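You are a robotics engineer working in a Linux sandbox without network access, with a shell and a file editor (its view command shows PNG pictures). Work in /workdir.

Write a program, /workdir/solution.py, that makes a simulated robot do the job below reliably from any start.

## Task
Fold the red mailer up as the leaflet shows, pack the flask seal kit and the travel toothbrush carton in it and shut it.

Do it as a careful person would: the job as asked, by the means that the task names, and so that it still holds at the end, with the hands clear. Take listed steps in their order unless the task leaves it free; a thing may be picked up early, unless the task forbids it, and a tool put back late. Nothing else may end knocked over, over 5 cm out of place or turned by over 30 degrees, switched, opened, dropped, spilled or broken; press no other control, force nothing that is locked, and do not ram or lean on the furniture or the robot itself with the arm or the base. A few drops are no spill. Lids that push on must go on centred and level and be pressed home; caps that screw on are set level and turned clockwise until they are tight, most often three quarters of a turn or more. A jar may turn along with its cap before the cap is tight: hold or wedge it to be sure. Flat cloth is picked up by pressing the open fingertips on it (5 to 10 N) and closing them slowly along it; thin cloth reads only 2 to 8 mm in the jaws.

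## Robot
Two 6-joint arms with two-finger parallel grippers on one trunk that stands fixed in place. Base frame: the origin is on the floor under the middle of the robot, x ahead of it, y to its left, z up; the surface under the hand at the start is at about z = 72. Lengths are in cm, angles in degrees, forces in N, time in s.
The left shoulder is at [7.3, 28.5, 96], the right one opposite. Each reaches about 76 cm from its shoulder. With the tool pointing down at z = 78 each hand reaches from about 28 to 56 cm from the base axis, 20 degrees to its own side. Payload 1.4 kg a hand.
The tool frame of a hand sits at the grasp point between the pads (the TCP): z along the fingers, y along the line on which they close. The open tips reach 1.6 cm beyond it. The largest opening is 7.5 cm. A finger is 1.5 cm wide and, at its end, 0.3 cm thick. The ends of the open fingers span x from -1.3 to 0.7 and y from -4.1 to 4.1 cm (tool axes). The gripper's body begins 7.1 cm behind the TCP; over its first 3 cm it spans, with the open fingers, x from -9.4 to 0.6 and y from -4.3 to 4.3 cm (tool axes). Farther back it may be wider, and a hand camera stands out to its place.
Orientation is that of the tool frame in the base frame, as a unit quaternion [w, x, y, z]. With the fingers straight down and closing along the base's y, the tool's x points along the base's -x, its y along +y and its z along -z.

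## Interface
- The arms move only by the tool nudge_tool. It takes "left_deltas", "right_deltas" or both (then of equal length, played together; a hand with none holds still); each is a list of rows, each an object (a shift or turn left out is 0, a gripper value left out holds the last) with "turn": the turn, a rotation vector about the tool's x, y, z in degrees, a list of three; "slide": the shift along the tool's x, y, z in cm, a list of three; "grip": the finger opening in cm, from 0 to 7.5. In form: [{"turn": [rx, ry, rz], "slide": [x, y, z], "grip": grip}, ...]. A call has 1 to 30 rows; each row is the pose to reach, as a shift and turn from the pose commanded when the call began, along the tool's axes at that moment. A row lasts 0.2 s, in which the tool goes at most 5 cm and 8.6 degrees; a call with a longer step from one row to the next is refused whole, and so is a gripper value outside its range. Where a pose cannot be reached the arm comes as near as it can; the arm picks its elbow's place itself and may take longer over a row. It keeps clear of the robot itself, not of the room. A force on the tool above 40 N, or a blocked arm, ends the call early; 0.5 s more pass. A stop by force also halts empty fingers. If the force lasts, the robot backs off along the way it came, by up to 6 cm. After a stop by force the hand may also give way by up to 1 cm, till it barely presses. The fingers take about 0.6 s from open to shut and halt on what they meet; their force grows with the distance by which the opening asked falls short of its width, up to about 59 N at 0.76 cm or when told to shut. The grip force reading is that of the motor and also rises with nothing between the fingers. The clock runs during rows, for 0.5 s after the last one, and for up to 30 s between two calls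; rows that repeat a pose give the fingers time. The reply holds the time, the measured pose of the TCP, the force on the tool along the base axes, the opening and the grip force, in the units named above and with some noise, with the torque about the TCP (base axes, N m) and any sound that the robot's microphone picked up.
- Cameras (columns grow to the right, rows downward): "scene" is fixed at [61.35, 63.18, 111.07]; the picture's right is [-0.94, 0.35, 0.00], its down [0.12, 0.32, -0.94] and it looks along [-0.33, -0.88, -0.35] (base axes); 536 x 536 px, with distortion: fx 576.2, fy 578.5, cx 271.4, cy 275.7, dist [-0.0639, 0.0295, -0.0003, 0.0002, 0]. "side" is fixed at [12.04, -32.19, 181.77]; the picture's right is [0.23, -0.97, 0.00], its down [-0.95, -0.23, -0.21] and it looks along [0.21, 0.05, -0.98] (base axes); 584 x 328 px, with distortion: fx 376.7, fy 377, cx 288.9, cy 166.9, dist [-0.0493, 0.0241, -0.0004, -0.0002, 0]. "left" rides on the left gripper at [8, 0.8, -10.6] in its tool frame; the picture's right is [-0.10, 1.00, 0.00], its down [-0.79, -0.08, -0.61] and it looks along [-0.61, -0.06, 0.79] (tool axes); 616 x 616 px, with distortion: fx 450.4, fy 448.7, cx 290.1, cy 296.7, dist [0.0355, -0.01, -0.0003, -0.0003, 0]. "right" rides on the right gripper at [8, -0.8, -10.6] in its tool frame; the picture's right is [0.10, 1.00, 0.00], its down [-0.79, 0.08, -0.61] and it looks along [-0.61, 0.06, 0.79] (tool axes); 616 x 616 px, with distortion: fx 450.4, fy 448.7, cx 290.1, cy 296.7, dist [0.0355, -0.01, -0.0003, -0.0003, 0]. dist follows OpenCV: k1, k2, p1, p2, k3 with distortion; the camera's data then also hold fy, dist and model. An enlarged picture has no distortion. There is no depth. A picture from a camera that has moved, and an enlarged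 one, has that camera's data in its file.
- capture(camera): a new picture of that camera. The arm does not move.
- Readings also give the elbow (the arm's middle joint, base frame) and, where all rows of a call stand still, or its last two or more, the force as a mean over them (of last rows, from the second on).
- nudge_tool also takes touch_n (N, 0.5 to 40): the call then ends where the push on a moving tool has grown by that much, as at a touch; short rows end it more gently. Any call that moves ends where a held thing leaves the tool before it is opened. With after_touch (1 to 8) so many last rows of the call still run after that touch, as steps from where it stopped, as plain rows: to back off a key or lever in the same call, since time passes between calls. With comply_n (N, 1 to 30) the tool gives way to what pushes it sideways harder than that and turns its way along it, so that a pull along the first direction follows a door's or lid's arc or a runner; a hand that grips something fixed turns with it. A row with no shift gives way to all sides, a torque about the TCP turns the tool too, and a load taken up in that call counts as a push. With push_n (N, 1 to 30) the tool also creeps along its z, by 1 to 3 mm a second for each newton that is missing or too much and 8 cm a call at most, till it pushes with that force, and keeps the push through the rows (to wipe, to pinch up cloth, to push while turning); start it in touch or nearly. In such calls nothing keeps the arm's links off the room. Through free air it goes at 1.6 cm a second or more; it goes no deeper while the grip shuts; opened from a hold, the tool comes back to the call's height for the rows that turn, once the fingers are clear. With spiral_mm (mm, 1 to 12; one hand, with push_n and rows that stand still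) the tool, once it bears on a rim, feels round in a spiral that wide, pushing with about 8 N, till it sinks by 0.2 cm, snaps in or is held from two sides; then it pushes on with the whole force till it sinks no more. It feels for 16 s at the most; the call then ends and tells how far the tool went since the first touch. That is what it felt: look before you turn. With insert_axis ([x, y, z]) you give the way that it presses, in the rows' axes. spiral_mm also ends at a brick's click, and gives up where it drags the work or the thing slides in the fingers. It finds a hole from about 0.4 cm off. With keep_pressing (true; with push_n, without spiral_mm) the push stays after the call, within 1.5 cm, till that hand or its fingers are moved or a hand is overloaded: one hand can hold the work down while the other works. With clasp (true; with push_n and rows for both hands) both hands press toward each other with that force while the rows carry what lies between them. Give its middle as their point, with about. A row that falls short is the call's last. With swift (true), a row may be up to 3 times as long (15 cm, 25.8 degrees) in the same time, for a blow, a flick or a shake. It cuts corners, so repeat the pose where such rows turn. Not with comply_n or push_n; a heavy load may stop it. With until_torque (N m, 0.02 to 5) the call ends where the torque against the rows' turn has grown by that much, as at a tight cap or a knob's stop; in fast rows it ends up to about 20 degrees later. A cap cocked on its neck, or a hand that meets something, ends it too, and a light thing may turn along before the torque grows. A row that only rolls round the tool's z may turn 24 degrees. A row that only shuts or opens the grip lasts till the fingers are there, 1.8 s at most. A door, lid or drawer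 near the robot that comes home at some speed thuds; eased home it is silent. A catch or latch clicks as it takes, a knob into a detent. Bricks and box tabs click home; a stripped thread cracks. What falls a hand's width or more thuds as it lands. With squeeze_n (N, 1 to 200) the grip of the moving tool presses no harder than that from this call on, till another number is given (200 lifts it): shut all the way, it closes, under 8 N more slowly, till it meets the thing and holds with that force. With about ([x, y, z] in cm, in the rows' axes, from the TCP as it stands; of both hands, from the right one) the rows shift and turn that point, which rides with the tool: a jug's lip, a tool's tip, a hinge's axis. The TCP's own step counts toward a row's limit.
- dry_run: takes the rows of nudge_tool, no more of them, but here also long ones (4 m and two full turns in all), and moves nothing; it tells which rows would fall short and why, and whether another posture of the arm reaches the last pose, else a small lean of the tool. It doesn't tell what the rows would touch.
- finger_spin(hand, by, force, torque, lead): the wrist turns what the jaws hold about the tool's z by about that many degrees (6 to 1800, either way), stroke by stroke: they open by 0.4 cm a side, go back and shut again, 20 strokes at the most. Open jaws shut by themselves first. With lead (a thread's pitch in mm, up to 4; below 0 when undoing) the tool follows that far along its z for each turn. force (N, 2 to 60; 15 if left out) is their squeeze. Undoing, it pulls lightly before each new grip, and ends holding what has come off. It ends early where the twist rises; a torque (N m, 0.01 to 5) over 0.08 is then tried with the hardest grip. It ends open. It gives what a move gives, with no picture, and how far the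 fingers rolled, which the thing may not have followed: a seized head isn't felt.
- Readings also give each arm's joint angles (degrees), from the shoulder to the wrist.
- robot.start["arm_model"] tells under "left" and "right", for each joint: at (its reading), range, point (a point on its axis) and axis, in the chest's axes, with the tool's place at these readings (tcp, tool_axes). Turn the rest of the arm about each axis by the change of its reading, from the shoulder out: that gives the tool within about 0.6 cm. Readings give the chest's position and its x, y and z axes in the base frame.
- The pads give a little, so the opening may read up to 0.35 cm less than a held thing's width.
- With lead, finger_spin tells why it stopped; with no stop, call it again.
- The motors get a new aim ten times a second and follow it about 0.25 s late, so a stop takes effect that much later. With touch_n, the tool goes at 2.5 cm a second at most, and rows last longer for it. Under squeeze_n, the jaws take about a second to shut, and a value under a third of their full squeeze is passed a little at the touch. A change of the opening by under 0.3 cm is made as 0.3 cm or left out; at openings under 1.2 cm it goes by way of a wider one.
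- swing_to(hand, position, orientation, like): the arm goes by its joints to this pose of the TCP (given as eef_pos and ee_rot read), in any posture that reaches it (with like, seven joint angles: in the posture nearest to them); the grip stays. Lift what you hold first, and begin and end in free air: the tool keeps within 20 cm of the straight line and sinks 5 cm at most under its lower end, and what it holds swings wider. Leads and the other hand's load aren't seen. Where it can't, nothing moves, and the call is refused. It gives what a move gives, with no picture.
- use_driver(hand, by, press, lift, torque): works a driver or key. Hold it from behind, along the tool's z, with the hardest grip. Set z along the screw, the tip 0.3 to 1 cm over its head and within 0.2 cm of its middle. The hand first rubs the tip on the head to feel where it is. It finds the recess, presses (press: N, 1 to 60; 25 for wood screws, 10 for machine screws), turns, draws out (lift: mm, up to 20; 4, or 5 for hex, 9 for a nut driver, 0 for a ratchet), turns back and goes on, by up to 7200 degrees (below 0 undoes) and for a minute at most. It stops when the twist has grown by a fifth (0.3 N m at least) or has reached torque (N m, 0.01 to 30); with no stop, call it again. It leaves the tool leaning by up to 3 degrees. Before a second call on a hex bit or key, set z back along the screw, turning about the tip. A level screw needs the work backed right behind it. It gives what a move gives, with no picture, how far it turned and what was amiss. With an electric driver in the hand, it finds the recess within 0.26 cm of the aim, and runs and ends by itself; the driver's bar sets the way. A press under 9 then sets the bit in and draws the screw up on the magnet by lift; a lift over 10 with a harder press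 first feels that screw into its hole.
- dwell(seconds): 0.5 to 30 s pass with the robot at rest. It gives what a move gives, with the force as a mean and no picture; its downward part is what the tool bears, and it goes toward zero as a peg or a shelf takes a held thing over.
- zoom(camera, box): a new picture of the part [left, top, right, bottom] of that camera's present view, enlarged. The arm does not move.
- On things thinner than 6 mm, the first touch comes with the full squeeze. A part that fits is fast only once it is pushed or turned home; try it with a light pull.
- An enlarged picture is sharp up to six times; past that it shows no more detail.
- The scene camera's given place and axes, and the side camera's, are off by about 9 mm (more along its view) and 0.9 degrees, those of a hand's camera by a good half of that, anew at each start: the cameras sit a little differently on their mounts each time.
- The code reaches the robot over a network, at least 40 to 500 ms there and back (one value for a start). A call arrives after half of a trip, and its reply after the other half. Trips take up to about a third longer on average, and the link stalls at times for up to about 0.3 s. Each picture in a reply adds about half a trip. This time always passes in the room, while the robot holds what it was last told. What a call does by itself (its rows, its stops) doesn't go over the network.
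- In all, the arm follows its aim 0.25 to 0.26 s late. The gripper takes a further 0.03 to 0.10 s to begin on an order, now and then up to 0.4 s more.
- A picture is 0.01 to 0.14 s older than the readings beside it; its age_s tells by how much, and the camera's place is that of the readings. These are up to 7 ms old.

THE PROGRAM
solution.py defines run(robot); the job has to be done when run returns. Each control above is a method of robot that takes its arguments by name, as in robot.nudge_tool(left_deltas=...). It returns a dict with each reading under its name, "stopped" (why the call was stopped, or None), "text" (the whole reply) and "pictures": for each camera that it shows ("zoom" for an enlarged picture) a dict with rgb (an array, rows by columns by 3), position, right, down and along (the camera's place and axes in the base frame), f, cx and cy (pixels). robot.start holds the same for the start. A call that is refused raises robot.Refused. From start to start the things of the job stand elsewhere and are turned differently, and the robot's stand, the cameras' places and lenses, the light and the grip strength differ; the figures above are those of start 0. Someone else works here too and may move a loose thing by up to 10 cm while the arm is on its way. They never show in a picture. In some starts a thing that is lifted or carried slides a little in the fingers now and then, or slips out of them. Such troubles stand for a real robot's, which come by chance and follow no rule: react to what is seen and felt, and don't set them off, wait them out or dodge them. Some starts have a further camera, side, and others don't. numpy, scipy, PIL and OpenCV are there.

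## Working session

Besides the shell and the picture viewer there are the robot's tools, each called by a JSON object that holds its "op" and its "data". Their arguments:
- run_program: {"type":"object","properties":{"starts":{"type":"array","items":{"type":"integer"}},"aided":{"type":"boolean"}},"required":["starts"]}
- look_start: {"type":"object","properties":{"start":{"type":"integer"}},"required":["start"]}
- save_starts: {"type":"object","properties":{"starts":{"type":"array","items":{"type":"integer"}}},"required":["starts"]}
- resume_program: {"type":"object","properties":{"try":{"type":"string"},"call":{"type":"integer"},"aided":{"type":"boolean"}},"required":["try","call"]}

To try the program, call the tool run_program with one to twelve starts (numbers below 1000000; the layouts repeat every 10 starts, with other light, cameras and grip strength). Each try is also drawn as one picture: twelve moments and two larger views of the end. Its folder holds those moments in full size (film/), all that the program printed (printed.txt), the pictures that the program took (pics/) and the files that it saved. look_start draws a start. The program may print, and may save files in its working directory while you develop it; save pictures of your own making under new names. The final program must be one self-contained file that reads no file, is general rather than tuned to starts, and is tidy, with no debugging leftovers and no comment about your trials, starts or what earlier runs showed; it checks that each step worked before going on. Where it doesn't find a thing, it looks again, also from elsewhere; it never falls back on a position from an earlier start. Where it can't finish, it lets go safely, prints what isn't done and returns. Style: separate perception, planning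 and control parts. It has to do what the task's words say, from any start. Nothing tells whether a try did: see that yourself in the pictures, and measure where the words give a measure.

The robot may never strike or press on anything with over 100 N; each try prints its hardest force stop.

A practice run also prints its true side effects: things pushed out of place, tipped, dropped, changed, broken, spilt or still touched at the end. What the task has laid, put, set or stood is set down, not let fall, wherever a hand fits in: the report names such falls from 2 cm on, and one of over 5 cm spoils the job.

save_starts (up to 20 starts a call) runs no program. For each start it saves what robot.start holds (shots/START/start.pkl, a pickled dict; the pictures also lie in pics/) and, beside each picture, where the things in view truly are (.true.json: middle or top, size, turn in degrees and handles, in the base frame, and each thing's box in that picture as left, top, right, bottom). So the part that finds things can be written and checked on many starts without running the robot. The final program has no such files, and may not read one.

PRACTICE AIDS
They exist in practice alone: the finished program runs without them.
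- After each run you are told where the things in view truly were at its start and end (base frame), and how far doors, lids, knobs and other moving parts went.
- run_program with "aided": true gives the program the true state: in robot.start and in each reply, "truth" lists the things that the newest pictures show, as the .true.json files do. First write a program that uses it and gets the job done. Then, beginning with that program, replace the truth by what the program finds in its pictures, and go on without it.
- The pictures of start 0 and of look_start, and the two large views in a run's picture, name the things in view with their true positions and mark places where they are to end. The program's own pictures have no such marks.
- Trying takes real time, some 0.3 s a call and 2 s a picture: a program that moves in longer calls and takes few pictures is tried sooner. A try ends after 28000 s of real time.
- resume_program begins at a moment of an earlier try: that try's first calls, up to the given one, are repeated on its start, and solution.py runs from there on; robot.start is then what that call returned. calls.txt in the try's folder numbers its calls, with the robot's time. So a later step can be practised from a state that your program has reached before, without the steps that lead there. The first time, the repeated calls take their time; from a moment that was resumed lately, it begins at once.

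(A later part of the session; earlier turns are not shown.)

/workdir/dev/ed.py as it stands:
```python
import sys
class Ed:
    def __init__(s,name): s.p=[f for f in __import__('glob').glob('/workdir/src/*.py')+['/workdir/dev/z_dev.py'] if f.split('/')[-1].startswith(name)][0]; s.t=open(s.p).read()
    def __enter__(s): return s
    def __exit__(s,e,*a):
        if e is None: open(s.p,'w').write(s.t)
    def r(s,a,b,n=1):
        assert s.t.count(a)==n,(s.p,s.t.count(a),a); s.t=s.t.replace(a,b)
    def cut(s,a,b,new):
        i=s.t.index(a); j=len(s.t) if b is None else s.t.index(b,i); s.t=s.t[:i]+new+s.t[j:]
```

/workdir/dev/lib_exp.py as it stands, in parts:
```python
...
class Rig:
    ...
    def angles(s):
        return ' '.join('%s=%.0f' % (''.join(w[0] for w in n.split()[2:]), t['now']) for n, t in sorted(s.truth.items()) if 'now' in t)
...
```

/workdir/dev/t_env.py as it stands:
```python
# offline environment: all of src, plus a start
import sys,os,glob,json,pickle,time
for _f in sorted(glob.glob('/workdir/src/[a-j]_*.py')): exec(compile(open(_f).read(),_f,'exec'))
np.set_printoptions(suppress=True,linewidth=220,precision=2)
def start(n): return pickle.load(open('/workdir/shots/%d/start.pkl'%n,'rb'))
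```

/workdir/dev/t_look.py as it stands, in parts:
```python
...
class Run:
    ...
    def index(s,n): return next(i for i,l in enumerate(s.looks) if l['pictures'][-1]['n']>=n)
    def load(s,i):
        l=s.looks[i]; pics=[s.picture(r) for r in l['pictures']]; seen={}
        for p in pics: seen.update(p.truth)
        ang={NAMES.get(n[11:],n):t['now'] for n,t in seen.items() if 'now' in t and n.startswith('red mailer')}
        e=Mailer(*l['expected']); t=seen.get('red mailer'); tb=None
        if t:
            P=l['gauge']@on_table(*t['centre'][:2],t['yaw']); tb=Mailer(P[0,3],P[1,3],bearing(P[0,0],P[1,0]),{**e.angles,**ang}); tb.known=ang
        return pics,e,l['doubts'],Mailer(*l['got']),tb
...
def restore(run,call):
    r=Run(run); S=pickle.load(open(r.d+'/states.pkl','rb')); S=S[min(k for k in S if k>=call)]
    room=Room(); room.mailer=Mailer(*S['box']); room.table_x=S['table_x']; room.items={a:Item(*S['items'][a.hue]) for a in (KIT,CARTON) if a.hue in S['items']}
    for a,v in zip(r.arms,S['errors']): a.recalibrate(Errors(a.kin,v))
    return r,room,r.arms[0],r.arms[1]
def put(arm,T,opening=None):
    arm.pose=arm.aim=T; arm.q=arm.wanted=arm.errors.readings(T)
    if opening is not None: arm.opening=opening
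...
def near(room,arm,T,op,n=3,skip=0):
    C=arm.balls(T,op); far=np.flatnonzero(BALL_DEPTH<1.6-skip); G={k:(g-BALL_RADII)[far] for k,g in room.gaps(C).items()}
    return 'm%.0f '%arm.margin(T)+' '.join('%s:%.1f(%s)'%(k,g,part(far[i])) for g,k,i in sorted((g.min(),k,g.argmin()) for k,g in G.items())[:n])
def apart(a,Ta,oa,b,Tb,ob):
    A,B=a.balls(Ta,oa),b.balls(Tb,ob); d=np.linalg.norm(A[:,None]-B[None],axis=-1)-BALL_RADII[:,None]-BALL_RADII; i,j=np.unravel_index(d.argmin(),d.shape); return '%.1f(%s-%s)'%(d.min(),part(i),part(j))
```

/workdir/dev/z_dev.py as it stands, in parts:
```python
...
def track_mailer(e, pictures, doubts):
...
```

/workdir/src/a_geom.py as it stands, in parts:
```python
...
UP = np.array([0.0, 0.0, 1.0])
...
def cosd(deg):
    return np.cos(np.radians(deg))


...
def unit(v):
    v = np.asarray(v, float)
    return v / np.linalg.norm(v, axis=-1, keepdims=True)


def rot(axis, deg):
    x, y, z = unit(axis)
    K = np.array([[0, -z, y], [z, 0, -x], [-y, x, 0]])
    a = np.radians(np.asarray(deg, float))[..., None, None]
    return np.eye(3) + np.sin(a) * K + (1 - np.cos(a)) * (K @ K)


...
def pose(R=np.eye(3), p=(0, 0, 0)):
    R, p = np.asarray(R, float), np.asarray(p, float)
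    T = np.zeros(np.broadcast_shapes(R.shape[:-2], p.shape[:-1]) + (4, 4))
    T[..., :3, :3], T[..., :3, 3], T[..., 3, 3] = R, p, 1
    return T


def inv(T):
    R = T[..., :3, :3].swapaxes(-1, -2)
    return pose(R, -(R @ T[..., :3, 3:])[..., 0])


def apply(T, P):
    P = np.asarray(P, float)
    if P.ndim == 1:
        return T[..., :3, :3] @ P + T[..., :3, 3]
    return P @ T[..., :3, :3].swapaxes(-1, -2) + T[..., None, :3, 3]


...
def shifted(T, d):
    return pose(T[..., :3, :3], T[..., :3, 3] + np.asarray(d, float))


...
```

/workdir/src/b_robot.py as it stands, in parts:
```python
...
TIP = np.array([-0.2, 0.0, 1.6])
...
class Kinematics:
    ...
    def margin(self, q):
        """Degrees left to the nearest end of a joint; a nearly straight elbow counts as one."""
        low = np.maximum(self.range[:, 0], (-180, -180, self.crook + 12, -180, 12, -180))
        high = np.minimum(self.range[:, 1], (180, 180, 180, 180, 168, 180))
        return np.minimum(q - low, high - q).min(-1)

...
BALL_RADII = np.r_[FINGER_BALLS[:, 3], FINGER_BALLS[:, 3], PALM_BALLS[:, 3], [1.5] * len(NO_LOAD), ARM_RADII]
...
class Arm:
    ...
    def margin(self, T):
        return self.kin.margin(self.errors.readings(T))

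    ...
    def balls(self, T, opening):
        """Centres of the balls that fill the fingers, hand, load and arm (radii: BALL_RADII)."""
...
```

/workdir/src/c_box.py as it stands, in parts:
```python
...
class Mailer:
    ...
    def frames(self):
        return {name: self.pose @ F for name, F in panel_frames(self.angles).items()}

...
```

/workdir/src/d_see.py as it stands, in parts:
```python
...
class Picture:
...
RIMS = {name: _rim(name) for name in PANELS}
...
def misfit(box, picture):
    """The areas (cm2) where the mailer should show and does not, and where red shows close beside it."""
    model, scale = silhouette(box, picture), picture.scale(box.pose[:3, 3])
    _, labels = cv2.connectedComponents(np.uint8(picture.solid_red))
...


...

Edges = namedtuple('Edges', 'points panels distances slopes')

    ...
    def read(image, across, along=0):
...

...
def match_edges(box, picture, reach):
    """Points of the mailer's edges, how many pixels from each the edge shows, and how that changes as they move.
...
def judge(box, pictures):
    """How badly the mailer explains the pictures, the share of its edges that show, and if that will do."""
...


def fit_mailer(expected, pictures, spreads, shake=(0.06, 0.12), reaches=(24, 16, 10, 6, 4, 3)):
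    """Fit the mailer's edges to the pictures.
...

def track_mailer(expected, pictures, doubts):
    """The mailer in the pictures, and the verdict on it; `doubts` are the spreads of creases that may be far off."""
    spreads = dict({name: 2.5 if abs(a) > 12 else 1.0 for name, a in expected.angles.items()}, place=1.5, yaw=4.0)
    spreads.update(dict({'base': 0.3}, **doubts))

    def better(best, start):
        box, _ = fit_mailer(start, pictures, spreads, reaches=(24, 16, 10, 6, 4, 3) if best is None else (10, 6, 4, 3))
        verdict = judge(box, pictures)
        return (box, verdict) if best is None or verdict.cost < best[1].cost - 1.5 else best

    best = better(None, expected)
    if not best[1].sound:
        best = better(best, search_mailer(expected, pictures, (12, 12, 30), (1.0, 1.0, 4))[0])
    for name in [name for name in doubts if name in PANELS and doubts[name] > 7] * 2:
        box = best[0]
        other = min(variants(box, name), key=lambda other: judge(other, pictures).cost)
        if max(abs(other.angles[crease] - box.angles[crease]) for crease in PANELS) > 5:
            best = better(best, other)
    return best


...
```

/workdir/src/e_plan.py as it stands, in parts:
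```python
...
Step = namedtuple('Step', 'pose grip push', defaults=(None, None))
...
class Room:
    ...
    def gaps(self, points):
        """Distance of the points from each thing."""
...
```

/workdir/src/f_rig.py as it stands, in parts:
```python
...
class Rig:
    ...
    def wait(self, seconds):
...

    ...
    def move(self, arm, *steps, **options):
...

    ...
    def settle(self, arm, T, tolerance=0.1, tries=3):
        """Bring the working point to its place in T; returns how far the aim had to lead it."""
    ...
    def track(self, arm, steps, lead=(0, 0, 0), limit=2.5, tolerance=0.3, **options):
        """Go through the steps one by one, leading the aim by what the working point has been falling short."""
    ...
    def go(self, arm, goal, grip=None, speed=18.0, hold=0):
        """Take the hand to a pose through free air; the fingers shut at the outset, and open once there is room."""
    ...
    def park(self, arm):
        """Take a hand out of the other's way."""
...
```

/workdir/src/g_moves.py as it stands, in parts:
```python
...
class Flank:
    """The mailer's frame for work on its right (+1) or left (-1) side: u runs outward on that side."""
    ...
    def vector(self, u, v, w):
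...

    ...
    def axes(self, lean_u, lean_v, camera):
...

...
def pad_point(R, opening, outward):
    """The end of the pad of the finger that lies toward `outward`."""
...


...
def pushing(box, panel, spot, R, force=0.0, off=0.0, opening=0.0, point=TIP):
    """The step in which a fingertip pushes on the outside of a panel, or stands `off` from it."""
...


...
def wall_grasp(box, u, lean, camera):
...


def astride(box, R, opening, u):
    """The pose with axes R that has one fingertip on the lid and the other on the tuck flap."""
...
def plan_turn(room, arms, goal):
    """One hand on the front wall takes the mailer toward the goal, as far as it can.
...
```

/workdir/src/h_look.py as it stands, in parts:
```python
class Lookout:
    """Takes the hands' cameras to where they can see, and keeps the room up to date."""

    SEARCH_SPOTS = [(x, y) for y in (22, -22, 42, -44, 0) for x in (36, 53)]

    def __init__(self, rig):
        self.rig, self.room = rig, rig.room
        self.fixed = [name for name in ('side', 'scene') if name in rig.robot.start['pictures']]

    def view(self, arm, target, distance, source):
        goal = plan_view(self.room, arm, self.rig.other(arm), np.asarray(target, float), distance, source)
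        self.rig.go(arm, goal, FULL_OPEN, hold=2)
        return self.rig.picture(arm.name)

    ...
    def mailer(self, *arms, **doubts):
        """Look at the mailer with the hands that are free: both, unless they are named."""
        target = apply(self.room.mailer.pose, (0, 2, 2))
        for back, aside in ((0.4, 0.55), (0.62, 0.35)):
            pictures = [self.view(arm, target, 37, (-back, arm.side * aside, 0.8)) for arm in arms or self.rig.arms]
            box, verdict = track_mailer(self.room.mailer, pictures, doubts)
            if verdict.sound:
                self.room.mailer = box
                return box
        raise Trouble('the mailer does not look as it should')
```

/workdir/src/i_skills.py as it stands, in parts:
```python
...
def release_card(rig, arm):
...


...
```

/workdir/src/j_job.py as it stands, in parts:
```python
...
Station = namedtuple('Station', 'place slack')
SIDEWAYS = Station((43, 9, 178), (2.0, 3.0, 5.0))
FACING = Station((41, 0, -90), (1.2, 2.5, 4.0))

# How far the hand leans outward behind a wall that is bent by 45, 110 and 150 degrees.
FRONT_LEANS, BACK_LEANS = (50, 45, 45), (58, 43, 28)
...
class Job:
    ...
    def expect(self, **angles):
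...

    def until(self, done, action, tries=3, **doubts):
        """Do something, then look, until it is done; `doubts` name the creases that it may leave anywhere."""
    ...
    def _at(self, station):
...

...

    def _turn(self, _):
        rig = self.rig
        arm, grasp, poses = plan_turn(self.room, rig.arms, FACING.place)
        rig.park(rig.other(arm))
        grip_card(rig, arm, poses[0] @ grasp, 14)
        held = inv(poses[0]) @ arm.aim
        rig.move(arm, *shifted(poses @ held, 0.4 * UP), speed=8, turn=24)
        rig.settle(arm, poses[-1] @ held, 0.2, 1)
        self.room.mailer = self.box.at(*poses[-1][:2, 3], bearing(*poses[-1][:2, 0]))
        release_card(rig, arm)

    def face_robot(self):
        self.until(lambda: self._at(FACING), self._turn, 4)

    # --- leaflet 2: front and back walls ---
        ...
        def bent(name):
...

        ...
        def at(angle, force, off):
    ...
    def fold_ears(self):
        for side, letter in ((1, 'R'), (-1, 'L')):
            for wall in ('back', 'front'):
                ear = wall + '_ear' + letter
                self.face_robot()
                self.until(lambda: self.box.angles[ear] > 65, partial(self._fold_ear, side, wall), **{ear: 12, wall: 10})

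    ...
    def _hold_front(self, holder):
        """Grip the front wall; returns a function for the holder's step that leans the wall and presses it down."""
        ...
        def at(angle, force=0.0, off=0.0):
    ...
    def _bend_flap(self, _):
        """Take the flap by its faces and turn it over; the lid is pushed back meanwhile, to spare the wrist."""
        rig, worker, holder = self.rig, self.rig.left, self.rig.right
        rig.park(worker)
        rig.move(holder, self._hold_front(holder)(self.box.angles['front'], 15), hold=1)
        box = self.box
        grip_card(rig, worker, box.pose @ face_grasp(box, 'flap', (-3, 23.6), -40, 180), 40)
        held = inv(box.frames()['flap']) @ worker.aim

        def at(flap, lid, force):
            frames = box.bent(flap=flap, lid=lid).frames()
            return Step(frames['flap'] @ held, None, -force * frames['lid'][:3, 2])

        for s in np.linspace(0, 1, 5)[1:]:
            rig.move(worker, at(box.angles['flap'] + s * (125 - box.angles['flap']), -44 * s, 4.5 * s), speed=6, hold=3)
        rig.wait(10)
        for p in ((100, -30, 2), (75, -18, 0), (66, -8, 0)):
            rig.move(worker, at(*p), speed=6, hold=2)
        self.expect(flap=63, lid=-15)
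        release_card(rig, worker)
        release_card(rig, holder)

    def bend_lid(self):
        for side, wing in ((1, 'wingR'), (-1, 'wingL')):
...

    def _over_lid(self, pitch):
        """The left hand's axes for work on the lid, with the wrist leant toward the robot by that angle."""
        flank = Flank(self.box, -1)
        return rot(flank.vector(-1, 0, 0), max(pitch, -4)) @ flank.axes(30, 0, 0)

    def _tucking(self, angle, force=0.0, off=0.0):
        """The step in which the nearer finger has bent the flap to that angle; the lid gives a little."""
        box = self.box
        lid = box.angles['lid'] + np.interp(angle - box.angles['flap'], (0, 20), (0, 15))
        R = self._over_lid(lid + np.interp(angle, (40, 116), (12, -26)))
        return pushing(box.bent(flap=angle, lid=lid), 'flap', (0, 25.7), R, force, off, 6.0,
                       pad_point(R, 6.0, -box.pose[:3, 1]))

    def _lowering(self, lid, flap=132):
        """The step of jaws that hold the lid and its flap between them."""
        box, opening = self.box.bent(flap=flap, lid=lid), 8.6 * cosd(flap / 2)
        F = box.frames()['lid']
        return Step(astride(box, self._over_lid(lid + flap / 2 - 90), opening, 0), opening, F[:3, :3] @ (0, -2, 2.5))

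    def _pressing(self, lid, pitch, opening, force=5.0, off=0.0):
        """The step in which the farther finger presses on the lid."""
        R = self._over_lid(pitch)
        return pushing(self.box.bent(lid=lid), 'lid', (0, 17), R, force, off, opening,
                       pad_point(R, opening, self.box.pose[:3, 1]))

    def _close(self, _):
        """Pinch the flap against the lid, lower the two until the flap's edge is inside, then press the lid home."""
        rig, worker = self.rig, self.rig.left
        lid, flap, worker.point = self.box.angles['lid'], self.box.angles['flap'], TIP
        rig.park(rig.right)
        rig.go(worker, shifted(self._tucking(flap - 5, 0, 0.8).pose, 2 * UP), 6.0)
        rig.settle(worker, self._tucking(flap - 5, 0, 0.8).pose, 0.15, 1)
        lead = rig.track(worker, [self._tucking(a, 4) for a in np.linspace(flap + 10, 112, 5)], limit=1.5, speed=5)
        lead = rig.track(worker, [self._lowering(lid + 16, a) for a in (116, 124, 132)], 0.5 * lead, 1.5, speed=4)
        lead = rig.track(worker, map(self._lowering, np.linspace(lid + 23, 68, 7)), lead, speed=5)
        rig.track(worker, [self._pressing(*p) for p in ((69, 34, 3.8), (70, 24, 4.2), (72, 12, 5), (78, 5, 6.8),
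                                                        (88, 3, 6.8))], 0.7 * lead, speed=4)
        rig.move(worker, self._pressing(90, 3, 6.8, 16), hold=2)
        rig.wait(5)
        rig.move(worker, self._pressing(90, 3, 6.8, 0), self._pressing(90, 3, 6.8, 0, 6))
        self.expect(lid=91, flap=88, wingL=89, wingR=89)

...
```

```bash
cd /workdir; dev/lw 76 | tail -60; dev/lw 75 | tail -50
```

```text
650 l at [-0.5 5.4 13.3] aim [0.3 4.4 14.6] F [1 3 -1] o 6.01  true (0.1 -0.0 -0)  
652 l at [-0.0 5.2 13.8] aim [0.6 4.2 15.0] F [-1 1 -1] o 6.01  true (0.1 -0.0 -0)  
654 l at [-0.1 5.4 14.2] aim [0.6 4.4 15.4] F [0 0 2] o 6.01  true (0.1 -0.0 -0)  
656 l at [-0.2 5.3 14.3] aim [0.6 4.8 15.8] F [-1 -2 0] o 6.01  true (0.1 -0.0 -0)  
658 l at [-0.1 5.5 14.5] aim [0.7 5.0 16.0] F [0 -2 0] o 6.01  true (0.1 -0.0 -0)  
660 l at [-0.1 5.6 14.8] aim [0.6 5.3 16.4] F [-3 -5 -1] o 6.01  true (0.1 -0.0 -0)  
662 l at [-0.1 5.8 14.9] aim [0.6 5.5 16.5] F [-1 -2 0] o 6.01  true (0.1 -0.0 -0)  
664 l at [-0.3 5.6 15.0] aim [0.6 5.5 16.8] F [-6 -13 -3] o 6.01  true (0.1 -0.0 -0)  
666 l at [-0.1 5.8 15.1] aim [0.6 5.6 16.8] F [-1 -1 -1] o 6.01  true (0.1 -0.0 -0)  
668 l at [-0.1 5.8 15.1] aim [0.6 5.6 16.8] F [-1 -1 0] o 6.01  true (0.1 -0.0 -0)  
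670 l at [0.1 1.7 14.6] aim [0.3 2.4 14.7] F [1 1 2] o 4.6  true (0.5 -2.2 2)  back=91 flap=56 lid=-10
672 l at [0.1 2.1 14.4] aim [0.2 2.9 14.3] F [-6 -9 2] o 4.6  true (0.5 -2.2 2)  lid=-12
674 l at [0.0 2.5 14.0] aim [0.2 3.2 14.0] F [-2 0 2] o 4.6  true (0.5 -2.2 2)  lid=-14
676 l at [-0.0 2.5 13.2] aim [0.1 3.4 13.6] F [0 -2 1] o 4.06  true (0.4 -2.4 1)  flap=54
stopped stopped in row 2 (left hand): the held thing left the tool; the commanded pose is now the measured one
679 r at [34.0 -9.5 17.9] aim [34.0 -9.5 18.0] F [0 4 2] o 7.46  true (0.4 -2.6 1)  
681 l at [-0.1 2.4 13.3] aim [0.1 3.6 13.9] F [-1 -2 -1] o 4.0  true (0.3 -2.6 1)  
682 l at [-0.1 2.4 13.3] aim [0.1 3.6 13.9] F [-1 -2 -1] o 4.0  true (0.3 -2.6 1)  
684 l at [-0.1 2.5 13.2] aim [0.2 3.9 14.1] F [0 -1 0] o 4.03  true (0.3 -2.6 1)  
stopped stopped in row 2 (left hand): the held thing left the tool; the commanded pose is now the measured one
687 r at [34.0 -9.5 18.0] aim [34.0 -9.5 18.0] F [0 0 -1] o 7.46  true (1.4 -2.4 12)  flap=35 lid=-16
689 l at [0.1 3.6 14.2] aim [0.3 4.3 14.0] F [0 3 5] o 3.33  true (1.6 -2.5 13)  
690 l at [0.1 3.6 14.2] aim [0.3 4.3 14.0] F [0 3 5] o 3.33  true (1.6 -2.5 13)  
692 l at [-0.0 3.4 14.3] aim [0.2 3.9 13.4] F [1 4 7] o 3.33  true (1.6 -2.5 13) tilt1 
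694 l at [-0.0 3.4 14.3] aim [0.2 3.7 12.7] F [1 4 9] o 3.34  true (1.6 -2.5 13) tilt1 
696 l at [-0.1 3.9 13.9] aim [0.2 2.7 11.6] F [0 5 10] o 3.35  true (1.6 -2.5 13) tilt1 flap=46 lid=-20
698 l at [0.2 3.5 13.7] aim [0.3 1.6 10.8] F [0 4 11] o 3.42  true (1.5 -3.1 11)  flap=52 lid=-22
700 l at [0.3 3.3 13.7] aim [0.2 1.1 10.7] F [0 4 11] o 3.45  true (1.5 -3.3 10)  flap=54
702 l at [0.4 3.2 13.6] aim [-0.0 0.0 10.2] F [1 6 11] o 3.47  true (1.4 -3.5 9)  flap=58
704 l at [0.3 3.0 13.6] aim [-0.2 -0.2 10.4] F [1 6 12] o 3.47  true (1.4 -3.5 9) tilt1 
706 l at [0.3 3.0 13.6] aim [-0.3 -0.3 10.4] F [1 6 11] o 3.47  true (1.4 -3.6 9) tilt1 
708 l at [0.6 2.4 13.5] aim [-0.3 -1.2 9.8] F [1 4 11] o 3.54  true (1.3 -4.0 7)  flap=68 lid=-18
710 l at [0.6 2.4 13.5] aim [-0.4 -1.2 9.8] F [2 5 11] o 3.54  true (1.2 -4.0 6)  
712 l at [0.6 2.4 13.5] aim [-0.5 -1.2 9.8] F [2 4 11] o 3.54  true (1.2 -4.1 6)  
714 l at [1.0 1.8 13.4] aim [-0.5 -1.9 8.9] F [-1 3 10] o 3.71  true (1.2 -4.4 5)  flap=79 lid=-14
716 l at [1.0 1.9 13.3] aim [-0.6 -1.8 8.9] F [0 1 11] o 3.71  true (1.2 -4.4 5)  
718 l at [1.1 1.9 13.3] aim [-0.7 -1.8 8.8] F [0 1 11] o 3.71  true (1.2 -4.4 5)  
720 l at [1.2 1.5 13.3] aim [-0.7 -2.4 7.9] F [1 3 10] o 3.78  true (1.3 -4.4 6)  flap=88 lid=-10
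722 l at [1.2 1.8 13.3] aim [-0.7 -2.3 7.8] F [-3 1 12] o 3.78  true (1.3 -4.4 6)  flap=90
724 l at [1.2 1.8 13.3] aim [-0.7 -2.3 7.8] F [-2 2 13] o 3.78  true (1.3 -4.4 6)  
726 l at [1.3 1.4 13.5] aim [-0.7 -2.8 6.8] F [2 3 15] o 3.8  true (1.4 -4.4 6)  flap=96 lid=-5
728 l at [1.3 1.4 13.4] aim [-0.6 -2.6 6.7] F [-4 -2 16] o 3.8  true (1.4 -4.4 6)  
730 l at [1.3 1.4 13.4] aim [-0.6 -2.6 6.6] F [-3 -2 15] o 3.8  true (1.4 -4.4 6)  
732 l at [1.5 0.9 13.4] aim [-0.6 -2.9 5.5] F [0 -1 17] o 3.9  true (1.5 -4.2 7) tilt4 flap=98 lid=10
734 l at [1.4 1.3 13.3] aim [-0.6 -2.7 5.4] F [-3 -3 17] o 3.91  true (1.5 -4.1 8) tilt6 lid=12
736 l at [1.4 1.2 13.3] aim [-0.5 -2.7 5.4] F [-2 -2 17] o 3.91  true (1.5 -4.1 8) tilt6 
738 l at [1.4 2.1 13.1] aim [-0.4 -2.3 6.1] F [-3 1 14] o 4.0  true (1.6 -3.9 8) tilt12 flap=93
740 l at [1.4 1.6 13.0] aim [-0.5 -2.8 5.5] F [-3 0 19] o 4.06  true (1.6 -4.0 8) tilt10 
742 l at [1.4 1.7 13.0] aim [-0.5 -2.8 5.5] F [-3 1 18] o 4.06  true (1.6 -3.9 8) tilt11 
744 l at [2.1 -0.2 10.8] aim [-0.5 -3.2 5.6] F [-1 -3 12] o 5.2  true (1.8 -3.3 5)  
746 l at [2.0 -0.4 10.8] aim [-1.0 -3.1 5.7] F [2 -1 13] o 5.2  true (1.8 -3.4 4)  
748 l at [2.0 -0.4 10.8] aim [-1.1 -3.0 5.8] F [2 -2 14] o 5.2  true (1.7 -3.4 4)  
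750 l at [2.1 0.1 11.0] aim [-1.2 -3.5 6.0] F [0 -2 14] o 5.23  true (1.7 -3.3 3) tilt5 flap=88
752 l at [2.1 -0.3 11.0] aim [-1.2 -3.8 6.1] F [0 -1 13] o 5.23  true (1.7 -3.3 3) tilt1 lid=8
754 l at [2.1 -0.3 11.0] aim [-1.2 -3.8 6.1] F [0 0 12] o 5.23  true (1.7 -3.3 3) tilt1 
stopped stopped in row 2 (left hand): the force on the tool passed its limit at 40 N (the readings are from after the stop); the commanded pose is now
TROUBLE the move ended early: stopped in row 2 (left hand): the force on the tool passed its limit at 40 N (the readings are from after the stop); the
#767  box 37.6 -0.8 -87 err(-0.0 0.1 0)  lid=2/2 flap=67/68 tR=93/85 iR=87/94 tL=94/85 iL=87/94
== _close [] 1 call 767 t 1507.2
DONE call 767 t 1507.2
603 l at [-0.3 2.8 18.7] aim [0.0 4.0 19.7] F [-3 -6 0] o 5.99  true (0.0 -0.1 -0)  back=91 beL=90 flap=49 front=89 iL=94 iR=94 lid=13 oL=90 tL=86 tR=
605 l at [-0.2 3.4 18.9] aim [0.2 4.8 20.5] F [0 -2 1] o 5.99  true (-0.0 -0.7 -0)  lid=9
607 l at [-0.2 3.4 19.1] aim [0.3 5.0 20.8] F [-1 -2 0] o 5.99  true (-0.0 -0.7 -0)  flap=46
609 l at [-0.1 2.4 18.4] aim [0.3 2.8 19.1] F [0 3 3] o 5.99  true (0.1 -1.0 -0)  flap=49 lid=13
611 l at [-0.1 2.0 18.2] aim [0.4 2.4 18.8] F [0 3 3] o 5.99  true (0.1 -1.0 -0)  lid=15
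613 l at [-0.2 2.0 17.2] aim [0.4 2.1 17.0] F [-5 -9 4] o 6.01  true (0.1 -1.0 -0)  flap=65
615 l at [-0.0 1.5 16.7] aim [0.6 1.9 16.5] F [-1 2 5] o 6.01  true (0.1 -1.0 -0)  flap=72 feL=89 lid=18
617 l at [0.0 1.5 16.6] aim [0.6 2.0 16.3] F [-2 -4 6] o 6.01  true (0.1 -1.0 -0)  
619 l at [0.5 1.5 14.7] aim [0.6 2.3 14.5] F [1 -4 5] o 6.02  true (0.7 0.9 -1)  flap=66 lid=33 wR=87
621 l at [0.5 1.6 14.8] aim [0.2 2.5 14.5] F [0 -4 4] o 6.02  true (0.7 1.0 -1)  
623 l at [0.1 2.0 14.5] aim [-0.1 2.6 14.5] F [1 -2 5] o 6.01  true (0.3 1.8 -1)  flap=62 lid=36
625 l at [-0.2 3.1 13.4] aim [-0.2 3.0 13.6] F [2 2 4] o 6.01  true (0.2 4.1 -2)  flap=57 lid=45
627 l at [-0.0 2.9 13.6] aim [-0.1 2.4 13.7] F [4 7 1] o 6.01  true (0.2 4.1 -2)  flap=53
629 l at [-0.1 2.9 13.7] aim [-0.1 1.9 13.8] F [1 1 2] o 6.01  true (0.2 4.1 -2)  
631 l at [-0.2 0.0 12.6] aim [0.0 1.1 13.3] F [1 3 2] o 4.6  true (0.2 4.5 -3) tilt10 flap=49 lid=50
633 l at [-0.2 0.8 12.9] aim [0.1 2.2 13.7] F [0 -1 2] o 4.6  true (0.2 4.6 -3) tilt6 flap=47
635 l at [-0.1 1.4 13.1] aim [0.3 2.7 13.9] F [-2 -2 1] o 4.6  true (0.2 4.6 -3) tilt1 lid=48
637 l at [-0.0 1.5 13.1] aim [0.3 3.1 13.7] F [0 -3 2] o 4.0  true (0.2 4.7 -3)  
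639 l at [-0.0 1.5 12.9] aim [0.3 3.2 13.5] F [-1 -3 2] o 4.0  true (0.2 4.7 -3)  flap=49
641 l at [0.1 1.5 12.8] aim [0.3 3.2 13.4] F [-5 -10 2] o 4.0  true (0.2 4.7 -3)  
643 l at [0.0 1.6 12.8] aim [0.2 3.6 13.2] F [-1 -1 3] o 3.52  true (0.2 4.7 -3)  
645 l at [0.0 1.5 12.6] aim [0.1 3.6 13.0] F [-1 -2 3] o 3.52  true (0.2 4.7 -3)  lid=51
647 l at [-0.0 1.6 12.5] aim [0.1 3.6 13.0] F [1 -1 4] o 3.52  true (0.2 4.7 -3)  
649 l at [0.1 1.2 12.0] aim [0.1 3.0 12.6] F [-1 -1 3] o 3.52  true (0.2 4.8 -3)  lid=55
651 l at [-0.1 1.4 12.0] aim [0.0 3.2 12.8] F [0 -3 1] o 3.52  true (0.2 4.8 -3)  
653 l at [-0.1 0.9 11.5] aim [0.1 2.5 12.4] F [1 2 2] o 3.51  true (0.2 4.8 -3)  feR=89 lid=59
655 l at [-0.1 0.4 10.8] aim [0.1 1.8 11.9] F [1 2 1] o 3.51  true (0.2 4.8 -3)  lid=64
657 l at [-0.0 0.3 10.9] aim [0.2 1.6 12.0] F [1 4 0] o 3.51  true (0.2 4.8 -3)  flap=47
659 l at [-0.1 -0.1 10.4] aim [0.2 0.8 11.4] F [1 0 0] o 3.51  true (0.2 4.8 -3)  lid=68 wR=89
661 l at [-0.1 -0.3 10.3] aim [0.3 0.5 11.3] F [3 6 0] o 3.51  true (0.2 4.8 -3)  
663 l at [-0.2 -0.8 9.5] aim [0.4 -0.1 10.5] F [2 2 1] o 3.51  true (0.2 4.8 -3)  lid=72
665 l at [-0.2 -1.1 8.5] aim [0.5 -0.5 9.6] F [1 0 3] o 3.51  true (0.2 4.8 -3)  lid=77
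667 l at [-0.1 -1.4 7.7] aim [0.6 -0.9 8.7] F [0 1 3] o 3.51  true (0.2 4.8 -3)  lid=82 wL=89
669 l at [-0.5 -3.0 6.1] aim [0.5 -1.1 8.4] F [1 1 0] o 3.81  true (0.2 4.9 -3)  flap=41 lid=85
671 l at [-0.4 -2.5 6.5] aim [0.8 -0.0 9.5] F [0 -1 0] o 3.81  true (0.2 5.3 -3)  lid=83
673 l at [-0.4 -2.4 6.6] aim [0.8 0.1 9.4] F [0 -1 0] o 3.81  true (0.2 5.4 -3)  
675 l at [-0.3 -2.7 7.1] aim [0.8 -0.3 9.6] F [-5 -6 4] o 4.2  true (0.2 5.5 -3)  
677 l at [-0.4 -2.6 7.1] aim [0.7 -0.2 9.5] F [0 -2 2] o 4.2  true (0.2 5.5 -3)  
679 l at [-0.3 -2.6 7.0] aim [0.8 -0.2 9.5] F [-1 -1 -2] o 4.2  true (0.2 5.5 -3)  
681 l at [-0.4 -2.8 7.6] aim [0.8 -0.8 9.7] F [-1 -3 1] o 5.01  true (0.3 5.9 -3)  lid=80
683 l at [-0.2 -2.9 7.6] aim [0.9 -0.8 9.6] F [-2 -1 0] o 5.01  true (0.3 5.9 -3)  
685 l at [-0.3 -2.9 7.6] aim [0.9 -0.7 9.6] F [-2 -2 2] o 5.01  true (0.3 5.9 -3)  
687 l at [-0.2 -3.3 7.6] aim [0.9 -1.8 9.3] F [-1 -3 0] o 6.8  true (0.3 6.7 -3)  
689 l at [-0.2 -3.4 7.0] aim [1.0 -2.1 8.5] F [-1 -2 2] o 6.8  true (0.3 6.7 -3)  lid=84
691 l at [0.0 -3.5 7.0] aim [1.1 -2.4 8.5] F [0 1 3] o 6.8  true (0.3 6.7 -3)  
693 l at [-3.9 -7.4 2.1] aim [-0.0 -3.7 6.7] F [2 2 0] o 6.8  true (0.4 7.4 -6)  flap=45 lid=72 oR=90
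696 l at [0.0 -3.6 12.7] aim [-0.0 -3.7 12.7] F [-1 0 -2] o 6.8  true (1.2 9.1 -7)  flap=39 lid=44
#701  box 50.3 -0.9 -96 err(-0.2 -0.0 1)  lid=44/44 flap=38/39 tR=93/85 iR=87/94 tL=93/86 iL=87/94
== _close [] 1 call 701 t 1426.6
DONE call 701 t 1426.6
```

```bash
cd /workdir; cat > /tmp/c1.py <<'E'
exec(open('/workdir/dev/t_look.py').read())
r,room,L,R=restore('73.4',596)
b0=room.mailer; print(b0.x,b0.y,b0.yaw,{k:round(v) for k,v in b0.angles.items()})
for st in ((41,0,-90),(40,0,-70),(40,-3,-55),(41,-3,-40)):
  for lean in (10,20,30,40):
    box=b0.at(*st); room.mailer=box; fl=Flank(box,-1); out=[]
    for lid,flap,pitch,op in ((0,65,-5,6),(0,110,-20,6),(0,130,-24,3.6),(8,130,-16,3.6),(35,130,10,3.6),(70,130,44,3.6)):
        bb=box.bent(lid=lid,flap=flap)
        Rm=rot(fl.vector(-1,0,0),pitch)@fl.axes(lean,0,0)
        T=astride(bb,Rm,op,0) if flap>=130 else pushing(bb,'flap',(0,25.7),Rm,0,0,op,pad_point(Rm,op,-box.pose[:3,1])).pose
        out.append('%.0f'%L.margin(T))
    H=box.pose@wall_grasp(box,4.6,35,0)
    print(st,lean,out,'holder %.0f'%R.margin(H))
box=b0.at(41,0,-90)
for u,ln in ((4.6,35),(6,35),(6.5,45),(5.5,50)):
  for cam in (0,180):
    H=box.pose@wall_grasp(box,u,ln,cam); o=[]
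    for lid,flap in ((0,65),(5,95),(10,100),(10,130),(20,130)):
        room.mailer=box.bent(lid=lid,flap=flap); G=room.gaps(R.balls(H,0.3)); o.append('%.1f/%.1f'%((G['flap']-BALL_RADII).min(),(G['wingR']-BALL_RADII).min()))
    print(u,ln,cam,'m%.0f'%R.margin(H),o,'side %.1f'%min((G[k]-BALL_RADII).min() for k in ('topR','innerR','outerR')))
E
python3 /tmp/c1.py
```

```text
41.22224499520533 -0.044125109214177935 -89.65070046202682 {'base': 0, 'front': 89, 'back': 90, 'lid': -3, 'flap': 41, 'front_earR': 89, 'back_earR': 89, 'outerR': 90, 'topR': 93, 'innerR': 87, 'wingR': 83, 'front_earL': 90, 'back_earL': 89, 'outerL': 90, 'topL': 93, 'innerL': 87, 'wingL': 87}
(41, 0, -90) 10 ['-34', '-67', '-78', '-42', '37', '50'] holder 50
(41, 0, -90) 20 ['-14', '-44', '-55', '-20', '48', '48'] holder 50
(41, 0, -90) 30 ['13', '-21', '-31', '7', '59', '41'] holder 50
(41, 0, -90) 40 ['26', '8', '-2', '22', '50', '36'] holder 50
(40, 0, -70) 10 ['-14', '-31', '-38', '-14', '36', '38'] holder 41
(40, 0, -70) 20 ['16', '5', '-1', '17', '51', '43'] holder 41
(40, 0, -70) 30 ['33', '26', '22', '35', '66', '49'] holder 41
(40, 0, -70) 40 ['49', '38', '35', '42', '60', '40'] holder 41
(40, -3, -55) 10 ['-15', '-18', '-21', '3', '27', '33'] holder 15
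(40, -3, -55) 20 ['22', '22', '20', '28', '46', '34'] holder 15
(40, -3, -55) 30 ['41', '43', '42', '48', '64', '37'] holder 15
(40, -3, -55) 40 ['60', '47', '43', '51', '64', '42'] holder 15
(41, -3, -40) 10 ['1', '11', '11', '15', '20', '-1'] holder -4
(41, -3, -40) 20 ['27', '34', '35', '38', '41', '31'] holder -4
(41, -3, -40) 30 ['46', '54', '52', '57', '60', '30'] holder -4
(41, -3, -40) 40 ['64', '56', '52', '61', '66', '31'] holder -4
4.6 35 0 m50 ['1.7/0.9', '-0.4/0.4', '-0.3/-0.2', '1.6/-0.2', '1.3/-0.5'] side 1.5
4.6 35 180 m-1 ['4.2/1.2', '3.5/0.8', '2.7/0.4', '2.6/0.4', '1.9/-0.1'] side -0.9
6 35 0 m48 ['1.7/0.9', '-0.1/0.2', '-0.2/0.1', '2.0/0.1', '1.5/0.4'] side 0.3
6 35 180 m2 ['4.9/2.1', '4.5/1.9', '3.8/1.6', '3.7/1.6', '3.1/1.1'] side -0.8
6.5 45 0 m39 ['2.0/1.0', '0.6/0.7', '0.6/0.8', '2.5/0.8', '2.0/0.2'] side -0.6
6.5 45 180 m5 ['5.3/3.6', '5.2/3.2', '5.4/2.7', '5.5/2.7', '4.5/2.1'] side -0.7
5.5 50 0 m35 ['2.1/0.9', '0.6/0.4', '0.6/0.6', '2.4/0.6', '2.0/0.3'] side -0.3
5.5 50 180 m2 ['5.4/3.3', '5.2/3.1', '5.3/2.6', '5.4/2.6', '4.3/1.9'] side -0.8
```

```bash
cd /workdir; cat > /tmp/c2.py <<'E'
exec(open('/workdir/dev/t_look.py').read())
r=Run('76.4'); pics,e,d,got,tb=r.load(r.index(643)); print(d, {k:round(v) for k,v in e.angles.items() if k in('lid','flap')}, tb.known.get('flap'), tb.known.get('lid'))
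spreads = dict({name: 2.5 if abs(a) > 12 else 1.0 for name, a in e.angles.items()}, place=1.5, yaw=4.0); spreads.update(dict({'base': 0.3}, **d))
box,_=fit_mailer(e,pics,spreads); print('first fit',box.angles['lid'],box.angles['flap'],judge(box,pics))
for a in range(30,125,6):
    b=box.bent(flap=a); E=[match_edges(b,p,3) for p in pics]
    print(a,np.round(np.sum([misfit(b,p) for p in pics],0),1),[(int((np.abs(x.distances)<2.5)[x.panels==k].sum()),int((x.panels==k).sum())) for k in('flap','lid') for x in E],'%.1f'%judge(b,pics).cost)
E
python3 /tmp/c2.py; cat dev/t_see.py | head -20
```

```text
{'lid': 8, 'flap': 12} {'lid': -15, 'flap': 63} 65.3 -11.4
first fit -12.081803327272603 58.99557770244738 Verdict(cost=np.float64(-61.4608059734515), share=np.float64(0.800705467372134), sound=np.True_)
30 [81.9  2.3] [(1, 44), (0, 44), (2, 5), (1, 4)] 11.1
36 [66.1  1.5] [(3, 45), (0, 46), (2, 5), (1, 4)] -5.8
42 [48.4  0.6] [(13, 46), (0, 47), (2, 5), (1, 5)] -27.1
48 [35.   4.3] [(3, 49), (0, 48), (3, 6), (1, 5)] -33.6
54 [18.2 11.6] [(4, 50), (2, 49), (3, 6), (1, 6)] -43.6
60 [ 0.  10.2] [(0, 50), (17, 30), (3, 7), (24, 30)] -72.9
66 [0. 0.] [(6, 39), (56, 66), (3, 16), (1, 3)] -89.0
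72 [2.7 0. ] [(11, 52), (27, 71), (1, 14), (2, 3)] -76.6
78 [7.4 0. ] [(11, 75), (27, 73), (0, 4), (2, 3)] -69.1
84 [9.8 0. ] [(11, 77), (25, 75), (0, 4), (2, 3)] -64.7
90 [9.7 0. ] [(10, 76), (25, 75), (0, 4), (2, 3)] -63.8
96 [8.2 0. ] [(10, 75), (24, 80), (0, 4), (2, 4)] -64.1
102 [4.9 0. ] [(10, 71), (24, 65), (0, 4), (2, 4)] -69.1
108 [0. 0.] [(10, 60), (25, 46), (1, 15), (12, 16)] -78.7
114 [0. 0.] [(15, 45), (31, 41), (1, 19), (12, 16)] -86.2
120 [0. 0.] [(10, 39), (27, 35), (1, 28), (12, 16)] -84.8
exec(open('/workdir/dev/t_env.py').read())
def montage(ims,n,path='/tmp/a.png',size=None,labels=None):
    h=max(i.shape[0] for i in ims); w=max(i.shape[1] for i in ims)
    if size: w,h=size
    out=[]
    for k,i in enumerate(ims):
        s=min(w/i.shape[1],h/i.shape[0]); i=cv2.resize(i,None,fx=s,fy=s,interpolation=cv2.INTER_AREA if s<1 else cv2.INTER_CUBIC)
        o=np.zeros((h,w,3),np.uint8); o[:i.shape[0],:i.shape[1]]=i[:h,:w]
        cv2.putText(o,str(labels[k] if labels else k),(4,18),0,.6,(255,255,0),2); out.append(o)
    while len(out)%n: out.append(out[0]*0)
    cv2.imwrite(path,np.vstack([np.hstack(out[i:i+n]) for i in range(0,len(out),n)])[:,:,::-1])
def classes(p,rgb):
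    im=rgb.copy(); im[p.hidden]=im[p.hidden]//2+np.uint8([0,0,70]); im[p.red]=(255,0,0); im[p.light]=im[p.light]//2+127; im[p.hues['green']]=(0,255,0); im[p.hues['purple']]=(255,0,255); return im
def wire(p,box,im,col=(0,255,0)):
    im=np.ascontiguousarray(im).copy()
    for n,F in facing(box,p).items():
        cv2.polylines(im,[np.clip(16*p.project(apply(F,np.insert(PANELS[n][3],2,0,1))),-1e5,1e5).astype(np.int32)],True,col,1,cv2.LINE_AA,4)
    return im
def truth0(n):
    return {t['name']:t for f in glob.glob(f'/workdir/shots/{n}/pics/*.true.json') for t in (lambda j: j if isinstance(j,list) else j['things'])(json.load(open(f)))}
```

```bash
cd /workdir; cat > /tmp/e1.py <<'E'
exec(open('dev/ed.py').read())
with Ed('h') as e:
    e.r("""    SEARCH_SPOTS = [(x, y) for y in (22, -22, 42, -44, 0) for x in (36, 53)]
""","""    SEARCH_SPOTS = [(x, y) for y in (22, -22, 42, -44, 0) for x in (36, 53)]
    SOURCES = ((-0.4, 0.55, 0.8), (-0.62, 0.35, 0.8), (-0.12, 0.55, 0.85))
""")
    e.r("""        target = apply(self.room.mailer.pose, (0, 2, 2))
        for back, aside in ((0.4, 0.55), (0.62, 0.35)):
            pictures = [self.view(arm, target, 37, (-back, arm.side * aside, 0.8)) for arm in arms or self.rig.arms]
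""","""        arms, expected = arms or self.rig.arms, self.room.mailer
        target = apply(expected.pose, (0, 2, 2))
        choices = [[unit(source) * (1, arm.side, 1) for arm in arms] for source in self.SOURCES]
        for sources in sorted(choices, key=lambda sources: edge_on(expected, doubts, target + 37 * np.array(sources))):
            pictures = [self.view(arm, target, 37, source) for arm, source in zip(arms, sources)]
""")
    e.r("track_mailer(self.room.mailer, pictures, doubts)","track_mailer(expected, pictures, doubts)")
with Ed('d') as e:
    e.r("""Edges = namedtuple(""",'''def edge_on(box, names, eyes):
    """Whether any of the named panels turns only its edge to all these eyes."""
    return any(np.abs(unit(eyes - apply(F, RIMS[name][0].mean(0))) @ F[:3, 2]).max() < 0.2
               for name, F in box.frames().items() if name in names)


Edges = namedtuple(''')
with Ed('j') as e:
    e.r("""FACING = Station((41, 0, -90), (1.2, 2.5, 4.0))
""","""FACING = Station((41, 0, -90), (1.2, 2.5, 4.0))
SLANTED = Station((40.5, -1, -62), (1.5, 2.5, 5.0))
""")
    e.r("def _turn(self, _):","def _turn(self, station, _):")
    e.r("plan_turn(self.room, rig.arms, FACING.place)","plan_turn(self.room, rig.arms, station.place)")
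    e.r("""    def face_robot(self):
        self.until(lambda: self._at(FACING), self._turn, 4)
""","""    def bring_to(self, station):
        self.until(lambda: self._at(station), partial(self._turn, station), 4)
""")
    e.cut("        for s in np.linspace(0, 1, 5)[1:]:\n","        release_card(rig, worker)\n        release_card(rig, holder)\n\n    def bend_lid","""        rig.move(worker, *[at(box.angles['flap'] + s * (118 - box.angles['flap']), -30 * s, 4.5 * s)
                           for s in np.linspace(0, 1, 5)[1:]], speed=5, hold=3)
        rig.wait(10)
        rig.move(worker, at(100, -24, 2), at(75, -15, 0), at(66, -10, 0), speed=5, hold=2)
        self.expect(flap=65, lid=-11)
""")
    e.cut("    def _over_lid(self, pitch):","    def _pressing(",'''    def _over_lid(self, pitch):
        """The left hand's axes for work on the lid, with the wrist leant toward the mailer's front by that angle."""
        flank = Flank(self.box, -1)
        return rot(flank.vector(-1, 0, 0), pitch) @ flank.axes(27, 0, 0)

    def _tucking(self, lid, flap, force=0.0, off=0.0):
        """The step in which the nearer finger has bent the flap, pushing toward the hinge so as to spare the lid."""
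        box, R = self.box.bent(flap=flap, lid=lid), self._over_lid(lid + np.interp(flap, (60, 116), (5, -26)))
        step = pushing(box, 'flap', (0, 25.7), R, 0, off, 6.4, pad_point(R, 6.4, -box.pose[:3, 1]))
        return step._replace(push=force * unit(apply(box.pose, (0, 4, 6.4)) - apply(step.pose, TIP)))

    def _lowering(self, lid, flap=130):
        """The step of jaws that hold the lid and its flap between them."""
        box, opening = self.box.bent(flap=flap, lid=lid), 8.6 * cosd(flap / 2)
        return Step(astride(box, self._over_lid(lid + flap / 2 - 90), opening, 0), opening, -3.5 * UP)

''')
    e.cut("    def _close(self, _):","        rig.track(worker, [self._pressing(*p)",'''    def _close(self, _):
        """Pinch the flap against the lid, lower the two until the flap's edge is inside, then press the lid home."""
        rig, worker, holder = self.rig, self.rig.left, self.rig.right
        rig.park(worker)
        rig.move(holder, self._hold_front(holder)(self.box.angles['front'], 15), hold=1)
        lid, flap, worker.point = self.box.angles['lid'], self.box.angles['flap'], TIP
        T = self._tucking(lid, flap - 3, 0, 0.8).pose
        rig.go(worker, shifted(T, 2 * UP), 6.4)
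        rig.settle(worker, T, 0.15, 1)
        lead = rig.track(worker, [self._tucking(lid + 6 * s, flap + s * (110 - flap), 1 + 4 * s)
                                  for s in (0.25, 0.5, 0.75, 1)], limit=1.5, speed=5)
        lead = rig.track(worker, [self._lowering(lid + 8, a) for a in (116, 124, 130)], 0.5 * lead, 1.5, speed=4)
        release_card(rig, holder)
        rig.park(holder)
        lead = rig.track(worker, map(self._lowering, np.linspace(lid + 18, 68, 7)), 0.5 * lead, 1.5, speed=5)
''')
s=open('src/j_job.py').read()
s=s.replace("""        self.face_robot()
        self.until(lambda: self.box.angles['lid'] > 85""","""        self.bring_to(SLANTED)
        self.until(lambda: self.box.angles['lid'] > 85""").replace("self.face_robot()","self.bring_to(FACING)")
open('src/j_job.py','w').write(s)
E
python3 /tmp/e1.py; cat > /tmp/c3.py <<'E'
exec(open('/workdir/dev/t_look.py').read())
r,room,L,R=restore('73.4',596)
class J(Job):
    def __init__(s): s.room=room
j=J(); room.mailer=room.mailer.at(*SLANTED.place).bent(lid=-11,flap=65); b0=room.mailer
H=b0.pose@wall_grasp(b0,4.6,35,0); put(R,H,0.26); print('holder',R.margin(H))
B=inv(b0.pose)
def show(tag,st,lid,flap):
    room.mailer=b0.bent(lid=lid,flap=flap); G=room.gaps(R.balls(H,3.5))
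    print(tag,np.round(apply(B@st.pose,TIP),1),'o%.1f'%st.grip,np.round(st.push@b0.pose[:3,:3],1),near(room,L,st.pose,st.grip,3,1.0),'| arms',apart(L,st.pose,st.grip,R,H,0.26),'hold %.1f'%min((G[k]-BALL_RADII).min() for k in('flap','wingR'))); room.mailer=b0
for s in (0,.25,.5,.75,1): show('tuck',j._tucking(-11+6*s,65+45*s,1+4*s),-11+6*s,65+45*s)
for a in (116,124,130): show('pinch',j._lowering(-3,a),-3,a)
for l in (7,27,48,58,68): show('lower',j._lowering(l),l,130)
for p in ((69, 34, 3.8), (70, 24, 4.2), (72, 12, 5), (78, 5, 6.8),(88, 3, 6.8)): show('press',j._pressing(*p),p[0],180-p[0]-3)
E
python3 /tmp/c3.py
```

```text
holder 27.440273592803678
tuck [ 0.   6.9 18.6] o6.4 [-0.  -0.2 -1. ] m24 flap:0.8(f1) lid:4.1(f1) wingL:7.4(f3) | arms 6.2(f0-palm) hold 1.5
tuck [ 0.   6.  17.5] o6.4 [-0.  -0.4 -2. ] m23 flap:0.9(f1) lid:2.8(f1) wingL:6.6(f5) | arms 5.3(f0-palm) hold 1.7
tuck [ 0.   5.3 16.3] o6.4 [ 0.  -0.4 -3. ] m22 flap:0.9(f1) lid:2.0(f1) wingL:6.0(f7) | arms 4.6(f0-palm) hold 1.7
tuck [ 0.   4.8 15.1] o6.4 [-0.  -0.4 -4. ] m21 flap:0.9(f1) lid:1.9(f1) wingL:5.0(cam) | arms 4.2(f0-palm) hold 1.5
tuck [ 0.   4.5 13.9] o6.4 [-0.  -0.4 -5. ] m18 flap:0.7(f1) lid:1.9(f1) wingL:3.9(cam) | arms 4.1(f0-palm) hold 1.4
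pinch [ 0.   3.8 13.6] o4.6 [ 0.   0.  -3.5] m12 lid:0.5(f1) flap:0.5(f1) wingL:3.2(cam) | arms 4.4(f0-palm) hold 1.2
pinch [-0.   3.9 13.4] o4.0 [ 0.   0.  -3.5] m17 lid:0.5(f1) flap:0.5(f1) wingL:3.2(cam) | arms 4.7(f0-palm) hold 1.2
pinch [ 0.   4.1 13.2] o3.6 [ 0.   0.  -3.5] m21 lid:0.4(f1) flap:0.4(f1) wingL:3.4(cam) | arms 4.9(f7-arm10) hold 1.2
lower [-0.   2.9 12.9] o3.6 [ 0.   0.  -3.5] m34 lid:0.4(f1) flap:0.4(f1) wingL:3.4(cam) | arms 3.5(f3-palm) hold 0.1
lower [ 0.   0.8 11.8] o3.6 [ 0.   0.  -3.5] m54 lid:0.4(f1) flap:0.4(f1) wingL:3.4(cam) | arms 0.5(f5-palm) hold -0.4
lower [ 0.  -0.8  9.9] o3.6 [ 0.   0.  -3.5] m64 lid:0.4(f1) flap:0.4(f1) wingL:3.4(cam) | arms -1.2(f7-palm) hold -1.4
lower [ 0.  -1.3  8.8] o3.6 [ 0.   0.  -3.5] m53 lid:0.4(f1) flap:0.4(f1) front:2.3(f1) | arms -1.4(f7-palm) hold -1.1
lower [-0.  -1.6  7.6] o3.6 [ 0.   0.  -3.5] m43 lid:0.4(f1) flap:0.4(f1) front:0.9(f2) | arms -2.0(f7-palm) hold -0.8
press [-0.  -1.5  7.6] o3.8 [ 0.  -1.8 -4.7] m52 flap:-0.4(f2) lid:0.6(f1) front:1.2(f2) | arms -1.7(f7-palm) hold -0.5
press [ 0.  -1.8  7.8] o4.2 [ 0.  -1.7 -4.7] m62 flap:-0.2(f1) lid:0.7(f1) front:1.2(f1) | arms -1.6(f7-palm) hold -0.4
press [-0.  -2.4  8. ] o5.0 [ 0.  -1.6 -4.8] m69 flap:0.7(f1) lid:0.8(f1) front:1.6(f1) | arms -2.3(f7-palm) hold -0.1
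press [ 0.  -3.5  7.7] o6.8 [ 0.  -1.  -4.9] m66 lid:0.9(f1) front:2.3(f1) flap:2.4(f1) | arms -1.9(f7-palm) hold 0.2
press [ 0.  -3.7  6.9] o6.8 [ 0.  -0.2 -5. ] m67 lid:0.9(f1) front:2.1(f1) flap:2.5(f1) | arms -2.3(f7-palm) hold 0.9
```

```bash
cd /workdir; cat > /tmp/e1.py <<'E'
exec(open('dev/ed.py').read())
with Ed('j') as e:
    e.r("""        step = pushing(box, 'flap', (0, 25.7), R, 0, off, 6.4, pad_point(R, 6.4, -box.pose[:3, 1]))
        return step._replace(push=force * unit(apply(box.pose, (0, 4, 6.4)) - apply(step.pose, TIP)))
""","""        pad = pad_point(R, 6.4, -box.pose[:3, 1])
        step = pushing(box, 'flap', (0, 25.7), R, 0, off, 6.4, pad)
        return step._replace(push=force * unit(apply(box.pose, (0, 4, 6.4)) - apply(step.pose, pad)))
""")
    e.r("""        lid, flap, worker.point = self.box.angles['lid'], self.box.angles['flap'], TIP
        T = self._tucking(lid, flap - 3, 0, 0.8).pose
""","""        lid, flap = self.box.angles['lid'], self.box.angles['flap']
        T = self._tucking(lid, flap - 3, 0, 0.8).pose
        worker.point = pad_point(T[:3, :3], 6.4, -self.box.pose[:3, 1])
""")
    e.r("""        lead = rig.track(worker, [self._lowering(lid + 8, a)""","""        worker.point = TIP
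        lead = rig.track(worker, [self._lowering(lid + 8, a)""")
E
python3 /tmp/e1.py; dev/mk "RESUME=('073_start4',596,6); LAST=9; VERBOSE=('_close',); SPY='scene'; ACTIONS=3"
```

```text
(no output)
```

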